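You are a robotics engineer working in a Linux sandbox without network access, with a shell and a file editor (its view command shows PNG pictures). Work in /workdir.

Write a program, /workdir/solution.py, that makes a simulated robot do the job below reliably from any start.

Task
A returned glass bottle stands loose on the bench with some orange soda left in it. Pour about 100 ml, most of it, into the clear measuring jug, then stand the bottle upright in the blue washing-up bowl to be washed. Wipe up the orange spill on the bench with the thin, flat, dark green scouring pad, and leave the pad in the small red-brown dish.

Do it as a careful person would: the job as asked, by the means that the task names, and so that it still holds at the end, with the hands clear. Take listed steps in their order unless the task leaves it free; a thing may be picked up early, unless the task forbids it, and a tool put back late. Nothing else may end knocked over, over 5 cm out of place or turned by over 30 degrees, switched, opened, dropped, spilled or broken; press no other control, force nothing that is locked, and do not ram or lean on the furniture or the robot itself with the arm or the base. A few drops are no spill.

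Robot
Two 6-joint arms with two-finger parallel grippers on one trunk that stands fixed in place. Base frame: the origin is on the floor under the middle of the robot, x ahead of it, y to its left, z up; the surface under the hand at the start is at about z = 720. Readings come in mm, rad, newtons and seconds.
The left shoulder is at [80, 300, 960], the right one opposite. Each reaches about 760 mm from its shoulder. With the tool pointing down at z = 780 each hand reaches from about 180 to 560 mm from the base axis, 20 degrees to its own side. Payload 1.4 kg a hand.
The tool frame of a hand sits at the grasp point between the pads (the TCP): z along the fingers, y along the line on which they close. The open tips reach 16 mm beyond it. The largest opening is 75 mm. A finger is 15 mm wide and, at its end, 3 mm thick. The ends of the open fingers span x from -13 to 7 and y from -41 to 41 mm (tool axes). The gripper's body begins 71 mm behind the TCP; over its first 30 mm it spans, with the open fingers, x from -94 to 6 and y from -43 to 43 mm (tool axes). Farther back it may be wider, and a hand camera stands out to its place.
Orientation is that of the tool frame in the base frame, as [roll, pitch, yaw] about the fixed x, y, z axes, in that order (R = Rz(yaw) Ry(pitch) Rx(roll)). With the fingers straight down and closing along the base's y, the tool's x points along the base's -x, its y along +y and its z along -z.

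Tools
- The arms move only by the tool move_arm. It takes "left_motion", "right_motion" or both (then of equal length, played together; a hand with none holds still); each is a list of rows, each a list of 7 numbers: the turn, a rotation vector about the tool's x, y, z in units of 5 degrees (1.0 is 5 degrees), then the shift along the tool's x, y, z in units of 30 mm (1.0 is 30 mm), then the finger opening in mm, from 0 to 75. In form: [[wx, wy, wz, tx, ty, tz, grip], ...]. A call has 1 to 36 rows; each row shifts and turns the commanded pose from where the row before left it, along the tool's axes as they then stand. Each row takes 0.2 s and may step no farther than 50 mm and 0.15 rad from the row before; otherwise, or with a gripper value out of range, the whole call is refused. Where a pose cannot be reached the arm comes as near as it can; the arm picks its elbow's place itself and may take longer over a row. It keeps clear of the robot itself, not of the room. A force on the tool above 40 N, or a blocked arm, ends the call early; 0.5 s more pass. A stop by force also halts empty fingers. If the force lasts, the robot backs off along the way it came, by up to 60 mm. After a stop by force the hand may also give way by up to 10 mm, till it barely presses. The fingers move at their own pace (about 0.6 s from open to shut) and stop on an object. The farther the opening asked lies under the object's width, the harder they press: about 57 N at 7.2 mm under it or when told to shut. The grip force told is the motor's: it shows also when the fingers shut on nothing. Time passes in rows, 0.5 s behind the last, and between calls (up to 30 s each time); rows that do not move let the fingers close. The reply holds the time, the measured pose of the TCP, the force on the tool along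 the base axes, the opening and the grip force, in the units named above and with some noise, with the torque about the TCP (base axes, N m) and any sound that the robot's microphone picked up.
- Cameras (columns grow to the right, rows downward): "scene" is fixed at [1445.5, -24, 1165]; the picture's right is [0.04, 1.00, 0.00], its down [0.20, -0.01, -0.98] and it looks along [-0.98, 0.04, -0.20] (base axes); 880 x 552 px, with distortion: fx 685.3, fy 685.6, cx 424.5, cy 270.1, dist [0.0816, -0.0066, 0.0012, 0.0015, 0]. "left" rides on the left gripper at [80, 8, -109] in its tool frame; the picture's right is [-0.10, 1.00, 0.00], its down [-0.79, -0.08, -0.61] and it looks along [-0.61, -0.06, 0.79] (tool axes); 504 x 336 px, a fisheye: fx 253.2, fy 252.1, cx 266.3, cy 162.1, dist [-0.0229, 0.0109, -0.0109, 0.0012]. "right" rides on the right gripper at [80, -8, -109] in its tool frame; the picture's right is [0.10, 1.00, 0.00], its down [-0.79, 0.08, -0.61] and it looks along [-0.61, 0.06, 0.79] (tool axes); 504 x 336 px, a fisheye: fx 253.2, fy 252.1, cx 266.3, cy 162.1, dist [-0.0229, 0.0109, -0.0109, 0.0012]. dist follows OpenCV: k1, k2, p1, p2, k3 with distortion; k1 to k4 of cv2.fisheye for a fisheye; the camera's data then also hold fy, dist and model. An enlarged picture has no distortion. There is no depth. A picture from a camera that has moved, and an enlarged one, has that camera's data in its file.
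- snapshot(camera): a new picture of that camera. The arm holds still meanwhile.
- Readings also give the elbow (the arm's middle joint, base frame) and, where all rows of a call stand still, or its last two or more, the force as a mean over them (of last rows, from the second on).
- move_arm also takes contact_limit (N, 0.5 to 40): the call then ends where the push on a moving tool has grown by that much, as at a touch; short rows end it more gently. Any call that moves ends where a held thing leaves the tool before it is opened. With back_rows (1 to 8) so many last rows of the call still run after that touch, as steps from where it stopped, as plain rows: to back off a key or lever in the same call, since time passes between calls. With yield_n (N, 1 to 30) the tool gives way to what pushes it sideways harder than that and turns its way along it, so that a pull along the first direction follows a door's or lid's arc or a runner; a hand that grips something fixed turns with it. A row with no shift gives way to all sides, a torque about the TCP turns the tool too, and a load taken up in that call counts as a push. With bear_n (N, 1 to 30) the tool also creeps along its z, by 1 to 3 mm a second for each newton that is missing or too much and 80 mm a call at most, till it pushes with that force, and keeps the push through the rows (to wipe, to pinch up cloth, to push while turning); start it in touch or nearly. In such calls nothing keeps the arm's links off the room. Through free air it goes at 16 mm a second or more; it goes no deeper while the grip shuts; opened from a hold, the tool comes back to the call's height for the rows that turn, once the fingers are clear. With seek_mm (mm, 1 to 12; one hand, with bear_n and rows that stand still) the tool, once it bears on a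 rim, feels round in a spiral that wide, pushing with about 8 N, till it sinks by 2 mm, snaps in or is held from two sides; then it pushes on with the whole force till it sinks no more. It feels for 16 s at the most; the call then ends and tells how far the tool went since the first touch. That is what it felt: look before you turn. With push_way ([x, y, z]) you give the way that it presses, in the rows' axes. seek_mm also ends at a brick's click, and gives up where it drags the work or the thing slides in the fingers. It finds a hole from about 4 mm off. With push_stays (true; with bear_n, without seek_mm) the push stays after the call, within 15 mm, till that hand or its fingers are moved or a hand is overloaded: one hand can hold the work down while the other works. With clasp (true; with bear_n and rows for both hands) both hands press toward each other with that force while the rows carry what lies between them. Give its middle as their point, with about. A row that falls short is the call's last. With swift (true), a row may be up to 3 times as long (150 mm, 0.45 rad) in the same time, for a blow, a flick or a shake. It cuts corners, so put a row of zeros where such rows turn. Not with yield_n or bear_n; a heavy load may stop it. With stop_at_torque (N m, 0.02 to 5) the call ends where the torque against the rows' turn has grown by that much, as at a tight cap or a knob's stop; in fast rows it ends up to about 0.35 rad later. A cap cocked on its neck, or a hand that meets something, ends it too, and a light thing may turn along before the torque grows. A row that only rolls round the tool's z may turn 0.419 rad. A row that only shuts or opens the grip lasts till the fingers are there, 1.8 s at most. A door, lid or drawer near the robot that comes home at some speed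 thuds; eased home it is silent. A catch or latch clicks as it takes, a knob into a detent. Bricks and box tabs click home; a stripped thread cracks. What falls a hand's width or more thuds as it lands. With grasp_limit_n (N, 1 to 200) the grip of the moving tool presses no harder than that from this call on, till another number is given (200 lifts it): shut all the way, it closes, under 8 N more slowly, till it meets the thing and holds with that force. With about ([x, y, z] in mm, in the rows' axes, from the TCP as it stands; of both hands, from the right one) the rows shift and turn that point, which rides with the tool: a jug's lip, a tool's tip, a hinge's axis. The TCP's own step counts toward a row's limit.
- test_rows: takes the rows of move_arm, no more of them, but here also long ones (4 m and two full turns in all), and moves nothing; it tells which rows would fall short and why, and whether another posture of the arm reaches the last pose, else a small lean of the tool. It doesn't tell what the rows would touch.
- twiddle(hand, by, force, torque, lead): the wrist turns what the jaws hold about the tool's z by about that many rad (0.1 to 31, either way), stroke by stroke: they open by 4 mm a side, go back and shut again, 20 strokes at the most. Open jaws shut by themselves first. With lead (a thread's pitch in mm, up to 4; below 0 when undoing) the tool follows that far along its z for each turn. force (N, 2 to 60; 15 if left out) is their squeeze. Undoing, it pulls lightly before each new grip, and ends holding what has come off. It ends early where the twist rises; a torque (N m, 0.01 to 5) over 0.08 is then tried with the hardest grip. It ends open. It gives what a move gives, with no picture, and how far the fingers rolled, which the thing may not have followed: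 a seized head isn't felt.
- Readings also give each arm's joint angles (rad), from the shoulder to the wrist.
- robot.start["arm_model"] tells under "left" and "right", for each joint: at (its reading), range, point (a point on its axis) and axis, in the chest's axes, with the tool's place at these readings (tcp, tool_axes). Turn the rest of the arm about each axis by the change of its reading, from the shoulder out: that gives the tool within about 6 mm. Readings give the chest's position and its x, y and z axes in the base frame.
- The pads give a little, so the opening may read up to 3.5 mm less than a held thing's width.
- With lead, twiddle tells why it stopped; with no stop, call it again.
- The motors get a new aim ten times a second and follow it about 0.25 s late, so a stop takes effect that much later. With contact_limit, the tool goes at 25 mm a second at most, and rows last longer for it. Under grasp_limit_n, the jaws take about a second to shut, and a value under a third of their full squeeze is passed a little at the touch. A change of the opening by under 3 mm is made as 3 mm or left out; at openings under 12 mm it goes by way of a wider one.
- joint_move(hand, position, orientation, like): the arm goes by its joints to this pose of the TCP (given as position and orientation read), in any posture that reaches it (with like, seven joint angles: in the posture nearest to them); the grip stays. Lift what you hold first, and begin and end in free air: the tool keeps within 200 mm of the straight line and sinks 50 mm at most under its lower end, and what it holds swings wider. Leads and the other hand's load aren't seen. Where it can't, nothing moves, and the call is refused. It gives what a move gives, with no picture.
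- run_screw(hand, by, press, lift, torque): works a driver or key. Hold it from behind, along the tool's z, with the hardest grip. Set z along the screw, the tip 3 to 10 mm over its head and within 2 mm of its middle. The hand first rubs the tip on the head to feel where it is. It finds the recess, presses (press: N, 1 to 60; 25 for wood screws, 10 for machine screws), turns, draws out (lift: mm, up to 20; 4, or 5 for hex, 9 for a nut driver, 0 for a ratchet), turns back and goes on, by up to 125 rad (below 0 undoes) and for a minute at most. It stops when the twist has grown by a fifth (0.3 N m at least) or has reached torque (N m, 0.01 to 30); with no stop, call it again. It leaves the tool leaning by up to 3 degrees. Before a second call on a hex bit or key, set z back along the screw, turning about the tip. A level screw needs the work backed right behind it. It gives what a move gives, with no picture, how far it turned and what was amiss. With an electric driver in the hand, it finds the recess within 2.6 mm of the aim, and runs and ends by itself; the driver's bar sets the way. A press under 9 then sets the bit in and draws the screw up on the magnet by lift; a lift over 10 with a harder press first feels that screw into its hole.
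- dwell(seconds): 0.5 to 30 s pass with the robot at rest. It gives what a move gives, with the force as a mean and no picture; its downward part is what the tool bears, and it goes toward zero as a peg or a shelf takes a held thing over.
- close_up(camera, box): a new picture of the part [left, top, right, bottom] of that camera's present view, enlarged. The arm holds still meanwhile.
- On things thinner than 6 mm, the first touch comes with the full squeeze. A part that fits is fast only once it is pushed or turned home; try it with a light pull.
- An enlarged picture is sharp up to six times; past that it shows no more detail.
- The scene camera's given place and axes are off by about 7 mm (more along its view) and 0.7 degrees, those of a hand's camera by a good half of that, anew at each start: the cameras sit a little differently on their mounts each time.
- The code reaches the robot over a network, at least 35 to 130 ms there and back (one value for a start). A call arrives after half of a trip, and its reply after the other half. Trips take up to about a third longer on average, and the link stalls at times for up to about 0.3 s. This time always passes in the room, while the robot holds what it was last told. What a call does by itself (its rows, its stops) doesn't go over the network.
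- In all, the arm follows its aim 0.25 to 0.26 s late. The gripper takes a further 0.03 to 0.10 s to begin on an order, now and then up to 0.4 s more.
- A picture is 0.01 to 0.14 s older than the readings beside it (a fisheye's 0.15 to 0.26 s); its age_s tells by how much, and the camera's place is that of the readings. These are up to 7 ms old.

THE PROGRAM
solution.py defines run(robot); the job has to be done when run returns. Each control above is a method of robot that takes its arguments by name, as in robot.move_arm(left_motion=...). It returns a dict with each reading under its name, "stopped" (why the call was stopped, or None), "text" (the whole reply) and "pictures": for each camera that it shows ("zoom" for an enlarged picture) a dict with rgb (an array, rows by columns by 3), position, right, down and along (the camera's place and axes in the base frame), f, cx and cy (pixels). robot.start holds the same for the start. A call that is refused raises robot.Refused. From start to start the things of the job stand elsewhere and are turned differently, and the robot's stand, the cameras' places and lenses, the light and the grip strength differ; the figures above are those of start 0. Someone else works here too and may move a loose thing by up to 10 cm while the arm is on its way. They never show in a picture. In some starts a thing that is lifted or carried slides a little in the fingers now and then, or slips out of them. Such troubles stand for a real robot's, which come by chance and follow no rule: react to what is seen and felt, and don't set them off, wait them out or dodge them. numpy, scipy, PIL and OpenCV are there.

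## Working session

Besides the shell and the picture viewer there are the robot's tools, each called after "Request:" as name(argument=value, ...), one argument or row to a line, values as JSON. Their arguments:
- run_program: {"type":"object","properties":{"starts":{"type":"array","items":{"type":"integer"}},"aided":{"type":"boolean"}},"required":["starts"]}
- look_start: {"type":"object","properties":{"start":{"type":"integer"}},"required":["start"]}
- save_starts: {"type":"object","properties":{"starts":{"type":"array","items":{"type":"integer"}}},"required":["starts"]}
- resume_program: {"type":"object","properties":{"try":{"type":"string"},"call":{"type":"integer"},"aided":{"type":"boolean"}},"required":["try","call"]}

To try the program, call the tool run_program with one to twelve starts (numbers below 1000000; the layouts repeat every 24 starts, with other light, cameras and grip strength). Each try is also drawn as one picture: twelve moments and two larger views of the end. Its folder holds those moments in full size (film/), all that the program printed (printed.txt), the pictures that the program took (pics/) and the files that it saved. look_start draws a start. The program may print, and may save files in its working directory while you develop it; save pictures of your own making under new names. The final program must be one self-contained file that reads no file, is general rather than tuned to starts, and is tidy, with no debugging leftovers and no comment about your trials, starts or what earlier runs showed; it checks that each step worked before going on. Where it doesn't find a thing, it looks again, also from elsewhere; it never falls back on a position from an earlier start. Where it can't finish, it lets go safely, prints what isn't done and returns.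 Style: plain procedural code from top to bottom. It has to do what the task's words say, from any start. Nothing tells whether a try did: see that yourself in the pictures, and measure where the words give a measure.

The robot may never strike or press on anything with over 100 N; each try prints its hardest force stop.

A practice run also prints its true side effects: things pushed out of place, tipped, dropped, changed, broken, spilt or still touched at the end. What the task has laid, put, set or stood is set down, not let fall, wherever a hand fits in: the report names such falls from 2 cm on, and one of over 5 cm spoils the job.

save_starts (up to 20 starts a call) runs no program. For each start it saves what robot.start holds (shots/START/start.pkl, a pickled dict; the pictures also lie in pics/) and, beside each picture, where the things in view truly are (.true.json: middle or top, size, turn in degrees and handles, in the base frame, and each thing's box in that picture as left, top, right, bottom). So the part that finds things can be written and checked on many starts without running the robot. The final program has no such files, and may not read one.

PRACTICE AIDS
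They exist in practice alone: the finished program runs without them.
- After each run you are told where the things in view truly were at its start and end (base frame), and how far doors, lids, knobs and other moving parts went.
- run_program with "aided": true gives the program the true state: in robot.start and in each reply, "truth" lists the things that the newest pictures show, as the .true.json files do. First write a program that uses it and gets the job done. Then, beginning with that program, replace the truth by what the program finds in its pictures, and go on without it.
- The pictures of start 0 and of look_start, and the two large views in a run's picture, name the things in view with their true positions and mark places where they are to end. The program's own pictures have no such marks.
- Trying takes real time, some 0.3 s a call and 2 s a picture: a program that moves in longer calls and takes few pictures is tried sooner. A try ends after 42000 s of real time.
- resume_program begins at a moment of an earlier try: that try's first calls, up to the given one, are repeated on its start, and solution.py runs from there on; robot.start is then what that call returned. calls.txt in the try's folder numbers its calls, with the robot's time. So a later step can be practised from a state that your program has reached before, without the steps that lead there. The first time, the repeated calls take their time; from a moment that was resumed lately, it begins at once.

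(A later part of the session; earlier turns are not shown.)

```bash
cd /workdir && ls && ./sum.sh 023 2>&1 | tail -60 && ls runs/023_start142
```

```text
__pycache__
brief.sh
dev
exp.sh
last.sh
pics
runs
shots
solution.py
src
start0
sum.sh
== 023_start130: The jug holds 100 ml. The job is done. 
   
   r t78 z872 (-17,-5,-13); of t1 z740 (-18,1,-7); of t0 z720 (-20,1,-6); ob t1 z900 (29,2,35); of t1 z742 (66,5,45); of t1 z724 (65,5,42); seal 0.064; padw 7.3; wet 0/1.00; in 0.91 0.42 0.98
   low bottle:0.61 jug:0.86 bowl:0.99 pad:0.94 dish:0.85 j4 0.131 F 12
== 023_start131: The jug holds 100 ml. The job is done. 
   
   r t80 z881 (-20,-3,-11); of t0 z741 (-17,-2,-12); of t0 z720 (-19,-2,-11); ob t1 z906 (68,0,40); of t1 z741 (70,3,40); of t1 z724 (68,2,38); seal 0.066; padw 7.3; wet 0/1.00; in 0.92 0.37 0.97
   low bottle:0.68 jug:0.92 bowl:0.98 pad:0.96 dish:0.88 j4 0.131 F 14
== 023_start132: The jug holds 100 ml. The job is done. 
   
   r t81 z880 (-31,-5,-13); of t0 z736 (-11,-4,-6); of t2 z720 (-14,-3,-5); ob t1 z899 (67,-7,47); of t0 z731 (69,-5,48); of t1 z724 (65,-6,46); seal 0.072; padw 6.1; wet 0/1.00; in 0.86 0.42 1.00
   low bottle:0.69 jug:0.85 bowl:0.93 pad:0.94 dish:0.9 j4 0.113 F 13
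== 023_start134: The jug holds 100 ml. The job is done. 
   
   r t79 z875 (-20,-3,-16); of t2 z741 (-15,-1,-14); of t2 z720 (-18,-0,-14); ob t1 z904 (67,-1,38); of t1 z742 (69,-1,38); of t1 z724 (68,-2,36); seal 0.063; padw 7.7; wet 0/1.00; in 0.88 0.44 1.00
   low bottle:0.67 jug:0.89 bowl:0.92 pad:0.94 dish:0.91 j4 0.129 F 18
== 023_start136: The jug holds 100 ml. The job is done. 
   
   r t79 z873 (-19,-2,-8); of t1 z742 (-20,0,-5); of t0 z720 (-22,1,-5); ob t1 z909 (65,3,47); of t2 z734 (74,4,50); of t1 z724 (72,4,48); seal 0.063; padw 7.0; wet 0/1.00; in 0.87 0.40 1.00
   low bottle:0.76 jug:0.85 bowl:0.96 pad:0.94 dish:0.88 j4 0.127 F 16
== 023_start138: The jug holds 100 ml. The job is done. 
   
   r t80 z882 (-27,-3,-20); of t1 z742 (-19,-4,-10); of t0 z720 (-21,-3,-10); ob t2 z888 (66,-6,42); of t1 z746 (67,-7,41); of t1 z724 (64,-6,41); seal 0.062; padw 6.2; wet 0/1.00; in 0.87 0.38 1.00
   low bottle:0.66 jug:0.86 bowl:0.96 pad:0.94 dish:0.88 j4 0.121 F 14
== 023_start140: The jug holds 100 ml. The job is done. 
   
   r t80 z869 (-19,-8,-3); of t0 z744 (-20,-2,-6); of t0 z720 (-21,-0,-6); ob t1 z902 (60,3,45); of t1 z747 (65,4,44); of t1 z724 (63,3,44); seal 0.080; padw 3.6; wet 0/1.00; in 0.90 0.35 1.00
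   low bottle:0.71 jug:0.82 bowl:0.98 pad:0.92 dish:0.91 j4 0.131 F 16
== 023_start142: Trouble in pour_soda: the left arm stopped: stopped in row 8 (left hand): the held thing left the tool; the commanded pose is now the measured one. Trouble in pour_soda: the jug is nowhere to be seen. Trouble in pour_soda: the jug is nowhere to be seen. Trouble in pour_soda: the jug is nowhere to be seen. Not done: pour about 100 ml into the jug; put the bottle in the bowl; have the bottle stand u
   
   pad:None; crumpled pad off 26; TROUBLE; jug:None; jug:None; jug:None; jug:None; jug:None; jug:None; jug:None; TROUBLE; of t0 z743 (-16,0,-10); of t0 z720 (-19,1,-10); jug:None; jug:None; jug:None; jug:None; jug:None; jug:None; TROUBLE; jug:None; jug:None; jug:None; jug:None; jug:None; jug:None; TROUBLE
   low bottle:0.6 jug:0.93 bowl:0.93 crumpled pad:0.69 dish:0.89 j4 0.133 F 11
calls.txt
dev.txt
film
film.png
pics
printed.txt
solution.py
v001_left.pkl
v002_left.pkl
v003_left.pkl
v004_left.pkl
v005_right.pkl
v006_right.pkl
v007_right.pkl
v008_right.pkl
v009_left.pkl
v010_left.pkl
v011_left.pkl
v012_left.pkl
v013_right.pkl
v014_right.pkl
v015_right.pkl
v016_right.pkl
v017_right.pkl
v018_right.pkl
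v019_right.pkl
v020_right.pkl
v021_right.pkl
v022_right.pkl
v023_right.pkl
v024_right.pkl
v025_right.pkl
v026_right.pkl
v027_right.pkl
v028_right.pkl
v029_right.pkl
v030_right.pkl
v031_right.pkl
```

```bash
cd /workdir && cat src/job.py
```

```text
# --------------------------------------------------------------- the bottle

def take_bottle(stations, pitch, height, widths, weight):
    """Grip the standing bottle at this height and lift it a little."""
    bottle = close_in("bottle", stations)
    settle("left")
    R, p = first_in_reach("left", [aim("left", bottle, pitch + more, 0, height) for more in (0, 3, -5)])
    move("left", [(R, p)], step=12)
    settle("left")
    move("left", [], grip=0, rest=4)
    require(widths[0] < opening("left") < widths[1], "the fingers missed the bottle")
    R_held, p_held = tool_pose("left")
    state["left"]["load"] = (placed(BOTTLE_SHAPE, at_height(p_held, 0)) - p_held) @ R_held
    state["hold"] = dict(pitch=np.degrees(np.arcsin(-R[2, 2])), height=p_held[2] - BENCH, home=p_held)
    move("left", [(R, p + 60 * UP)], step=12, force=-weight * UP, ramp=5)
    if opening("left") < widths[0]:
        state["left"]["load"] = None
        raise RuntimeError("the bottle slipped out")
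    dev_bottle("lifted")  # DEV


def bottle_at(place, height, back=0, lean=0):
    """The hand's pose that holds the bottle upright with its foot so high above a place on the bench."""
    return aim("left", place, state["hold"]["pitch"] + lean, back, state["hold"]["height"] + height)


def stand_bottle(place, floor):
    """Lower the bottle till the floor bears it, let go and draw the hand back."""
    move("left", [bottle_at(place, floor + 25)], step=15)
    settle("left")
    dev_bottle("over floor")  # DEV
    R, p = bottle_at(place, floor)
    move("left", [(R, p - 3 * UP)], step=6)
    move("left", [], force=0.5 * UP, ramp=5, rest=2)
    dev_bottle("on floor")  # DEV
    reached = tool_pose("left")[1]
    require(abs(reached[2] - p[2]) < 20 and apart(reached, p) < 25, "the bottle doesn't stand on the floor")
    move("left", [], grip=OPEN, force=np.zeros(3), ramp=1, rest=3)
    state["left"]["load"], state["places"]["bottle"] = None, at_height(reached, 0)
    dev_bottle("let go")  # DEV
    move("left", [(R, p - 75 * R[:, 2])], step=12)
    state["left"]["trim"] = np.zeros(6)


def way_to_pour(jug):
    """Poses that tip the bottle to the right till its mouth is over the jug and no soda runs yet."""
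    upright = pointing(0, state["hold"]["pitch"])
    tipped = turn(heading(0) * np.radians(80))
    p = at_height(jug, BENCH) + MOUTH_OVER_JUG - (BOTTLE_HEIGHT - state["hold"]["height"]) * tipped @ UP
    return [(turn(heading(0) * np.radians(tilt)) @ upright, p - back * heading(0) + rise * UP)
            for tilt, back, rise in ((30, 110, 80), (65, 50, 50), (76, 0, 17), (80, 0, 0))]


def rolled(pose, degrees):
    """The left hand's pose after its last joint alone has turned by so much."""
    R, p = pose
    R_read = R @ turn(-state["left"]["error"][:3])
    pivot, T = p + R_read @ WRIST_AXIS, turn(R_read[:, 2] * np.radians(degrees))
    return T @ R, pivot + T @ (p - pivot)


def read_jug(view):
    """Millilitres in the jug, from an enlarged picture of the part of this view that shows its foot."""
    jug = place_of("jug")
    return soda_in_jug(enlarged(view, at_height(jug, BENCH + 15)), jug)


def pour_by_level(start, view):
    """Tip the bottle degree by degree till the jug holds over half of the amount. Then top it up in small
    doses, each judged when the soda has come to rest. Returns what the jug holds."""
    roll, levels = 0, [read_jug(view)] * 3
    while np.median(levels[-3:]) < 0.55 * WANTED_ML and roll < MOST_ROLL:
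        roll += 1
        move("left", [rolled(start, roll)], rest=1)
        levels.append(read_jug(view))
        dlog("   pour", roll, round(levels[-1]), "")  # DEV
    levels = [0.0]
    while True:
        move("left", [rolled(start, roll - 12)], rest=10)
        levels.append(read_jug(view))
        dlog("   calm", roll, round(levels[-1], 1))  # DEV
        missing, gained = WANTED_ML - levels[-1], levels[-1] - levels[-2]
        if missing < 5 or len(levels) > 14:
            return levels[-1]
        if gained < 1.5 * missing:
            roll = min(roll + (3 if gained < 2 else 1), MOST_ROLL)
        move("left", [rolled(start, roll)], swing=0.06, rest=int(0.7 * min(missing, 25)))


if DEV_DRY: pour_by_level = lambda *a: 100.0; BOTTLE_WEIGHT += 0.5  # DEV
def pour_soda():
    place_of("jug")
    go_to_station("right", *SURVEY["right"][-1])
    take_bottle([(56, 140, 285), (38, 80, 135)], pitch=22, height=92, widths=(50, 63), weight=BOTTLE_WEIGHT + 1)
    home = state["hold"]["home"]
    lifted = [bottle_at(home, 100), bottle_at(home, 190, lean=8)]
    move("left", lifted, step=15)
    for _ in range(4):
        way = way_to_pour(close_in("jug", [JUG_LOOKOUT]))
        move("left", way, step=15, swing=0.06)
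        settle("left")
        if still_there("jug", look("right"), 15):
            move("right", [aim("right", place_of("jug"), *JUG_CLOSE)], step=18)
            settle("right")
            view = look("right")
            if still_there("jug", view, 15):
                break
        move("left", way[2::-1], step=15, swing=0.06)
        withdraw("right", back=20)
    else:
        raise RuntimeError("the jug doesn't stay in its place")
    dev_bottle("ready")  # DEV
    poured = pour_by_level(way[-1], view)
    move("left", way[2::-1], step=15, swing=0.06, force=-BOTTLE_WEIGHT * UP, ramp=3)
    withdraw("right", back=20)
    go_to_station("right", *SURVEY["right"][-1])
    move("left", lifted[::-1], step=15, swing=0.06)
    stand_bottle(home, 0)
    withdraw("left", back=0)
    require(abs(poured - WANTED_ML) < 20, f"the jug holds {poured:.0f} ml")
    print(f"The jug holds {poured:.0f} ml.")


def spot_in_bowl():
    """A place on the bowl's floor that is near enough for the left arm and clear of the wall."""
    bowl = place_of("bowl")
    return at_height(bowl, 0) - 90 * heading(bearing("left", bowl))


def put_bottle_in_bowl():
    place_of("bowl")
    go_to_station("right", *SURVEY["right"][-1])
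    take_bottle([(56, 140, 285), (50, 130, 215)], pitch=35, height=188, widths=(28, 46), weight=BOTTLE_WEIGHT)
    home, clear = state["hold"]["home"], BOWL_RIM + 35
    move("left", [first_in_reach("left", [bottle_at(home, clear, back) for back in (0, 30, 60, 90)])], step=15)
    for _ in range(4):
        move("left", [bottle_at(spot_in_bowl(), clear, back=160)], step=12, swing=0.04)
        settle("left", within=6)
        dev_bottle("before rim")  # DEV
        go_to_station("right", *MORE_STATIONS["right"][-1])
        if not still_there("bowl", look("right"), 25):
            continue
        move("left", [bottle_at(spot_in_bowl(), clear, back=50)], step=12, rest=1)
        dev_bottle("over bowl")  # DEV
        if still_there("bowl", look("right"), 15):
            break
    else:
        raise RuntimeError("the bowl doesn't stay in its place")
    move("left", [bottle_at(spot_in_bowl(), 80, back=15)], step=12)
    stand_bottle(spot_in_bowl(), BOWL_FLOOR)
    withdraw("left", back=50)


def check_bottle_upright():
    """The orange seal in the bottle's neck has to show straight over the place where it was set down."""
    seal = at_height(place_of("bottle"), BENCH + BOWL_FLOOR + SEAL_HEIGHT)
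    for back, height in ((200, 320), (240, 300), (170, 340)):
        move("left", [aim("left", seal, 55, back, height)], rest=2)
        orange = coloured(facing(enlarged(look("left"), seal), seal, 60), *SEAL_COLOUR)
        dlog("   seal", orange.mean()); dev_bottle("end")  # DEV
        if orange.mean() > 0.012:
            return
    raise RuntimeError("the bottle doesn't stand upright in the bowl")


# ------------------------------------------------------------------ the pad

def check_pad_held():
    if opening("right") < 1.5:
        state["right"]["load"] = None
        raise RuntimeError("the fingers don't hold the pad")


def take_pad():
    """Press the open fingers on the pad and pinch it up."""
    if state["right"]["load"] is not None:
        return
    pad = close_in("pad", [(56, 70, 130), (48, 35, 60)])
    move("right", [aim("right", pad, 48, 12, 35)])
    settle("right")
    move("right", [aim("right", pad, 48, 10, 20)], step=6, rest=2)
    move("right", [], force=6 * UP, ramp=4, rest=2)
    move("right", [], grip=0, rest=3)
    state["right"]["load"], state["hold"] = PAD_BUNCH, dict(home=pad, turn=pad[2] - bearing("right", pad))
    move("right", [aim("right", pad, 48, 30, 70)], step=10, force=np.zeros(3), ramp=3, rest=1)
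    dlog("   pad held", opening("right"))  # DEV
    check_pad_held()


def watch(place):
    """Bring the left hand to where it overlooks the bench from this place on to the right."""
    spot = at_height(place, 0) + [-20, 190, 0]
    move("left", [aim("left", spot, 58, 0, 210, azimuth=-80)], rest=2)
    return look("left")


def wipe_over(wet):
    """Press the pad on the middle of these wet points and rub round their outline in widening loops."""
    middle, dish = wet.mean(0), place_of("dish")
    azimuth = bearing("right", middle)
    directions = np.array([heading(angle) for angle in range(0, 360, 30)])
    extent = np.maximum(((wet - middle) @ directions.T).max(0), 20)
    rim = placed(shape_of("dish")[-1], dish)[:, :2]
    path = []
    for share in (0.5, 0.9, 0.9, 0.5):
        for direction, reach in zip(directions, extent):
            while reach > 5 and cdist([(middle + share * reach * direction)[:2]], rim).min() < 35:
                reach -= 4
            path.append(aim("right", middle + share * reach * direction, 53, 0, 20, azimuth))
    move("right", [aim("right", middle, 53, 0, 60)], step=18)
    settle("right")
    move("right", [aim("right", middle, 53, 0, 20)], step=6)
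    move("right", [], force=4 * UP, ramp=3, rest=4)
    move("right", [*path, aim("right", middle, 53, 0, 20)], step=12)
    move("right", [aim("right", middle, 53, 0, 85)], step=10, force=np.zeros(3), ramp=2)
    check_pad_held()


def wipe_spill():
    spill = place_of("spill")
    view = watch(spill.mean(0))
    wet, _ = soda_left(view, spill)
    dlog("   spill", len(spill) * 4, spill.mean(0), "now", len(wet) * 4, wet.mean(0))  # DEV
    place_of("dish")
    take_pad()
    wet = np.vstack([wet, spill])
    for _ in range(4):
        wipe_over(wet)
        move("right", [aim("right", spill.mean(0) - [0, 110, 0], 53, 0, 85)], step=18, rest=1)
        wet, shown = soda_left(look("left"), spill)
        dlog("   wet", len(wet) * 4, shown); dev_spill(spill)  # DEV
        if len(wet) * CELL ** 2 < 60 and shown > 0.6:
            return
        wet = wet if len(wet) else spill
    raise RuntimeError("some soda is left on the bench")


def azimuth_for_dish(dish):
    """The heading that lays the pad best along the dish. The wrist never swings out to the right,
    where the crate stands."""
    wanted = dish[2] - state["hold"]["turn"]
    headings = sorted(bearing("right", dish) - np.arange(0, 106, 5), key=lambda a: abs(np.sin(np.radians(a - wanted))))
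    for azimuth in headings:
        if all(in_reach("right", aim("right", dish, 65, 0, height, azimuth)) for height in (25, 150)):
            return azimuth
    raise RuntimeError("the right hand can't reach the dish")


def pad_in_dish(view, dish):
    """Whether the dish's outline shows dish and pad, and little of the pad lies outside it."""
    near = facing(view, at_height(dish, BENCH + 15), 300)
    green, red = (coloured(near, *THINGS[name]["colour"]) for name in ("pad", "dish"))
    inside = outline(near, "dish", dish)
    dlog("   in dish", (green | red)[inside].mean(), green[inside].mean(), green[grown(inside, 6)].sum() / green[grown(inside, 40)].sum())  # DEV
    return ((green | red)[inside].mean() > 0.6 and green[inside].mean() > 0.12
            and green[grown(inside, 6)].sum() > 0.75 * green[grown(inside, 40)].sum())


def put_pad_in_dish():
    take_pad()
    for _ in range(4):
        dish = place_of("dish")
        R, p = aim("right", dish, 65, 25, 130, azimuth_for_dish(dish))
        aside = R[:, 1] * np.sign(R[:, 1] @ heading(105))
        move("right", [(R, p + 110 * aside)], step=18, rest=2)
        if still_there("dish", look("right"), 25):
            break
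    else:
        raise RuntimeError("the dish doesn't stay in its place")
    check_pad_held()
    dish = place_of("dish")
    azimuth = azimuth_for_dish(dish)
    move("right", [aim("right", dish, 65, 0, height, azimuth) for height in (100, 70)], step=18)
    settle("right")
    move("right", [aim("right", dish, 65, 0, 25, azimuth)], step=6)
    move("right", [], force=1.5 * UP, ramp=2, rest=2)
    dev_pad("down")  # DEV
    move("right", [], grip=45, rest=3)
    state["right"]["load"], state["places"]["pad"] = None, dish
    move("right", [aim("right", dish, 65, 0, 70, azimuth)], step=8, force=np.zeros(3), ramp=2)
    move("right", [aim("right", dish, 65, 50, 150, azimuth)], grip=OPEN, rest=2)
    dev_pad("left")  # DEV
    if not pad_in_dish(look("right"), dish):
        state["places"]["dish"] = None
        raise RuntimeError("the pad doesn't lie in the dish")
    go_to_station("right", *SURVEY["right"][-1])


# ------------------------------------------------------------------ the job

def recover():
    """After a trouble: stand a held bottle back on the bench, open the empty hands and take both clear."""
    if state["left"]["load"] is not None:
        home, (R, p) = state["hold"]["home"], state["left"]["goal"]
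        R_home, p_home = bottle_at(home, BOWL_RIM + 45)
        move("left", [(R_home, at_height(p, p_home[2])), (R_home, p_home)], step=12, swing=0.05)
        stand_bottle(home, 0)
    for hand in ("left", "right"):
        arm = state[hand]
        move(hand, [], grip=OPEN if arm["load"] is None else None, force=np.zeros(3), ramp=1, rest=3)
        withdraw(hand)
        arm["sent"], arm["goal"], arm["trim"] = read_pose(hand), tool_pose(hand), np.zeros(6)


def lay_pad_down():
    if state["right"]["load"] is not None:
        move("right", [aim("right", state["hold"]["home"], 48, 10, height) for height in (90, 22)], step=12)
        move("right", [], grip=OPEN, rest=3)
        state["right"]["load"] = None
        withdraw("right")


def went_well(step):
    try:
        step()
    except (RuntimeError, state["robot"].Refused) as trouble:
        print(f"Trouble in {step.__name__}: {trouble}.")
        dlog("TROUBLE", step.__name__, trouble)  # DEV
        return False
    return True


def run(robot):
    set_up(robot)
    steps = [(survey, "look over the bench"),
             (pour_soda, "pour about 100 ml into the jug"),
             (put_bottle_in_bowl, "put the bottle in the bowl"),
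             (check_bottle_upright, "have the bottle stand upright there"),
             (wipe_spill, "wipe up the spill"),
             (put_pad_in_dish, "leave the pad in the dish")]
    steps = [s for s in steps if s[0].__name__ in DEV_STEPS + ["survey"]]  # DEV
    for k, (step, _) in enumerate(steps):
        for _ in range(4):
            dlog("=====", step.__name__, state["reply"]["time"])  # DEV
            if went_well(step):
                break
            went_well(recover) or went_well(recover)
        else:
            went_well(lay_pad_down)
            print("Not done: " + "; ".join(words for _, words in steps[k:]) + ".")
            return
    print("The job is done.")
```

```bash
cd /workdir && cat src/things.py
```

```text
# ----------------------------------------------------------- finding things

def rounded_box(length, width, radius, height):
    """Points round a level rectangle with rounded corners; a circle where the radius allows no more."""
    angles = np.radians(np.arange(5, 360, 10))
    circle = np.column_stack([np.cos(angles), np.sin(angles)])
    flat = circle * radius + np.sign(circle) * [length / 2 - radius, width / 2 - radius]
    return np.column_stack([flat, np.full(len(flat), height)])


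@functools.lru_cache(maxsize=None)
def shape_of(name):
    return np.array([rounded_box(*level) for level in THINGS[name]["levels"]])


def placed(shape, pose):
    """The points of a shape that stands on the bench at pose = (x, y, yaw in degrees)."""
    return shape @ turn(UP * np.radians(pose[2])).T + at_height(pose, BENCH)


def outline(view, name, pose):
    """Mask of a thing that stands at this pose. Of the bottle it is the near side of the label."""
    rings = placed(shape_of(name), pose)
    mask = np.any([silhouette(view, np.vstack(pair)) for pair in zip(rings, rings[1:])], axis=0)
    return mask & ~silhouette(view, rings[-1]) if name == "bottle" else mask


def evidence_for(name, view):
    """Per pixel: 1 where it has the thing's colour, -1 where it can't be the thing, else 0."""
    gaps = THINGS[name].get("gaps", 0)
    own = ~grown(~grown(coloured(view, *THINGS[name]["colour"]), gaps), gaps)
    other = coloured(view, *THINGS[name].get("foreign", ((-30, 150), (0, 255))))
    return np.where(own, 1, -other.astype(int))


def fit_outline(name, view, guess):
    """Shift and turn a thing's outline till it covers its colour best. Returns its pose and a rating."""
    shape = shape_of(name)
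    middle = shape[[0, -1], 0, 2].mean()
    radius = np.linalg.norm(shape - middle * UP, axis=2).max()
    near = facing(view, at_height(guess, BENCH + middle), 3.6 * radius)
    evidence = evidence_for(name, near)
    is_round = np.ptp(shape[..., 0]) - np.ptp(shape[..., 1]) < 1
    moves = np.array([near["right"], np.cross(UP, near["right"]), UP * 60 / radius])[:2 if is_round else 3]

    def cover(pose):
        return evidence[outline(near, name, pose)].sum()

    def climb(pose, steps):
        for step in steps:
            for _ in range(8):
                best = max([pose, *(pose + step * moves), *(pose - step * moves)], key=cover)
                if best is pose:
                    break
                pose = best
        return pose

    rough = [climb(at_height(guess, yaw), (24, 12, 6)) for yaw in range(0, 1 if is_round else 180, 45)]
    pose = climb(max(rough, key=cover), (6, 3, 1.5, 0.7))
    inside = outline(near, name, pose)
    around = grown(inside, 10) & ~grown(inside, 3)
    shown = np.abs(evidence[inside]).mean() if inside.any() else 0
    if shown < THINGS[name]["shown"] or not evidence[around].any():
        return pose, 0
    within, without = evidence[inside & (evidence != 0)], evidence[around & (evidence != 0)]
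    return pose, within.mean() - (without > 0).mean()


def find(name, views, near=None):
    """The pose (x, y, yaw) of a thing on the bench, or None where no view shows it well."""
    height = BENCH + shape_of(name)[[0, -1], 0, 2].mean()
    best, best_rating = None, THINGS[name]["rating"]
    for view in views:
        patches = blobs(grown(~grown(~coloured(view, *THINGS[name]["colour"]), 1), 3), 150)[:6]
        guesses = [on_level(view, pixels_of(patch).mean(0), height) for patch in patches]
        for guess in guesses + ([] if near is None else [near]):
            if np.linalg.norm(guess[:2] - THINGS[name]["reach"][:2]) > THINGS[name]["reach"][2]:
                continue
            pose, rating = fit_outline(name, view, guess)
            state.setdefault("ratings", []).append((name, pose, rating))  # DEV
            if rating > best_rating and (near is None or np.linalg.norm((pose - near)[:2]) < 160):
                best, best_rating = pose, rating
    log_find(name, best, best_rating)  # DEV
    if best is None and "otherwise" in THINGS[name]:
        return find(THINGS[name]["otherwise"], views, near)
    return best


def wet_cells(view, grid):
    """Per cell of a bench grid: 1 where the view shows soda, -1 where it shows something else, else 0."""
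    free = view["free"].copy()
    for name in ("jug", "dish"):
        if state["places"].get(name) is not None:
            free[grown(outline(view, name, state["places"][name]), 3)] = 0
    top = dict(rgb=resample(view, view["rgb"], grid), free=resample(view, free, grid))
    return np.where(coloured(top, *SODA_ON_BENCH), 1, -(top["free"] > 0.9).astype(int))


def find_spill(views):
    """Points of the largest patch of bench that most of these views show wet, or None."""
    grid = bench_grid((250, -400), (760, 200), CELL)
    cells = np.array([wet_cells(view, grid) for view in views])
    patches = blobs(grown(((cells > 0).sum(0) >= 2) & (cells.sum(0) >= 0), 2), 200)
    return grid[~grown(~patches[0], 2)] if patches else None


def soda_left(view, spill):
    """Points in and round the spill that this view shows wet, and the share of them that it shows at all."""
    grid = bench_grid(spill.min(0) - 40, spill.max(0) + 40, CELL)
    cells = wet_cells(view, grid)
    near = cdist(grid.reshape(-1, 3), spill[::5]).min(1).reshape(cells.shape) < 35
    patches = blobs((cells > 0) & near, 8)
    return grid[np.any(patches, axis=0)] if patches else np.empty((0, 3)), (cells[near] != 0).mean()


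def soda_in_jug(view, jug):
    """Millilitres in the jug, by the height of the orange band on its near wall."""
    foot, row = at_height(jug, BENCH), 0.25
    offset = view["position"] - foot
    round_wall = [heading(np.degrees(np.arctan2(offset[1], offset[0])) + angle) for angle in range(-34, 35, 2)]
    wall = foot + JUG_RADIUS * np.array(round_wall) + np.arange(-8, 110, row)[:, None, None] * UP
    strip = dict(rgb=resample(view, view["rgb"], wall), free=resample(view, view["free"], wall))
    orange = ~grown(~coloured(strip, *SODA_IN_JUG)[:100], 2)
    floors = orange.argmax(0) - 2
    columns = np.flatnonzero(orange.any(0) & (np.abs(floors - np.median(floors)) < 10))
    if len(columns) < 20:
        return 0.0
    shades = cv2.cvtColor(strip["rgb"], cv2.COLOR_RGB2LAB).astype(float)
    profile = np.median([shades[floors[k] + 3:floors[k] + 360, k] for k in columns], axis=0)

    # Upward from the floor come the band, the soda's surface and the empty wall, each of one shade.
    sums = np.cumsum(profile, axis=0)
    band, slack = np.meshgrid(np.arange(1, 110), np.arange(-14, 15))
    chord = 1.9 * JUG_RADIUS
    slope = (offset[2] - JUG_FLOOR - band * row) / (apart(offset, (0, 0)) - JUG_RADIUS + chord)
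    surface = band + np.maximum(slack + (chord * slope / row).astype(int), 1)
    edges = [0 * band, band, surface, 0 * band + int(np.median(surface)) + 80]
    edges = [np.minimum(edge, len(sums) - 4 + k) for k, edge in enumerate(edges)]
    fit = sum(((sums[high] - sums[low]) ** 2).sum(-1) / (high - low) for low, high in zip(edges, edges[1:]))
    return np.pi * JUG_RADIUS ** 2 * (band.flat[fit.argmax()] + 3.5) * row / 1000


# ------------------------------------------------------------------ looking

def snapshot(hand):
    reply = state["robot"].snapshot(camera=hand)
    keep(reply, hand)  # DEV
    return make_view(hand, reply["pictures"][hand])


def look(hand):
    """A new view, placed by the bench's marks; this also tells the hand where it truly is."""
    view = snapshot(hand)
    pairs = calibrate([view], LATER_SPREAD)
    dlog("   look", hand, pairs, np.degrees(view["error"][:3]), view["error"][3:])  # DEV
    return view


def enlarged(view, point):
    """A new, enlarged picture of the part of this view round a point."""
    column, row = np.clip(project(view, point), 60, np.array(view["free"].shape[::-1]) - 60).astype(int).tolist()
    reply = state["robot"].close_up(camera=view["hand"], box=[column - 60, row - 60, column + 60, row + 60])
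    keep(reply, "z" + view["hand"])  # DEV
    return make_view(view["hand"], reply["pictures"]["zoom"])


def survey():
    """Look over the bench with both hands, make the map that later views are placed by and find the things."""
    views = []
    for hand, stations in SURVEY.items():
        state[hand]["balance"] = 1.0
        own = [snapshot(hand)]
        withdraw(hand, back=0)
        for station in stations:
            go_to_station(hand, *station)
            own.append(snapshot(hand))
        bench = np.vstack([view["rgb"][coloured(view, (4, 24), (40, 140))] for view in own])
        require(len(bench) > 1000, "the bench can't be seen")
        gains = BENCH_COLOUR / np.median(bench, axis=0)
        state[hand]["balance"] = gains / gains.max()
        for view in own:
            view["rgb"] = (view["rgb"] * state[hand]["balance"]).astype(np.uint8)
        views += own
    pairs = calibrate(views, FIRST_SPREAD)
    dlog("survey", pairs, *[np.r_[np.degrees(state[h]["error"][:3]), state[h]["error"][3:]] for h in SURVEY])  # DEV
    state["map"] = views
    for name in ("bottle", "jug", "bowl", "pad", "dish"):
        state["places"][name] = find(name, views)
    state["places"]["spill"] = find_spill(views)
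    dev_survey()  # DEV


def place_of(name):
    """Where a thing was last seen. One that was missed is looked for from all round."""
    if state["places"][name] is not None:
        return state["places"][name]
    hand, views = hand_for(name), []
    withdraw(hand)
    for station in SURVEY[hand] + MORE_STATIONS[hand]:
        go_to_station(hand, *station)
        views.append(look(hand))
        state["places"][name] = find_spill(views) if name == "spill" else find(name, views[-1:])
        if state["places"][name] is not None:
            return state["places"][name]
    raise RuntimeError(f"the {name} is nowhere to be seen")


def hand_for(name):
    """The hand whose camera looks for a thing."""
    return "left" if name == "bottle" else "right"


def still_there(name, view, within):
    """Find a thing anew. Returns whether it is so near to where it was last seen."""
    before = state["places"][name]
    now = state["places"][name] = find(name, [view], before)
    return now is not None and apart(now, before) < within


def close_in(name, stations):
    """Near a thing station by station, with a look at each; begin anew where it has been moved."""
    hand = hand_for(name)
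    for _ in range(5):
        passed = []
        for pitch, back, height, *azimuth in stations:
            pose = first_in_reach(hand, [aim(hand, place_of(name), pitch + more, back, height + 3 * max(more, 0), *azimuth)
                                         for more in (0, 4, -4, 8, -8, 12, -12, 16)])
            move(hand, [pose], rest=2)
            if not still_there(name, look(hand), 20):
                move(hand, passed[::-1])
                break
            passed.append(pose)
        else:
            return place_of(name)
    raise RuntimeError(f"the {name} can't be made out from near")
```

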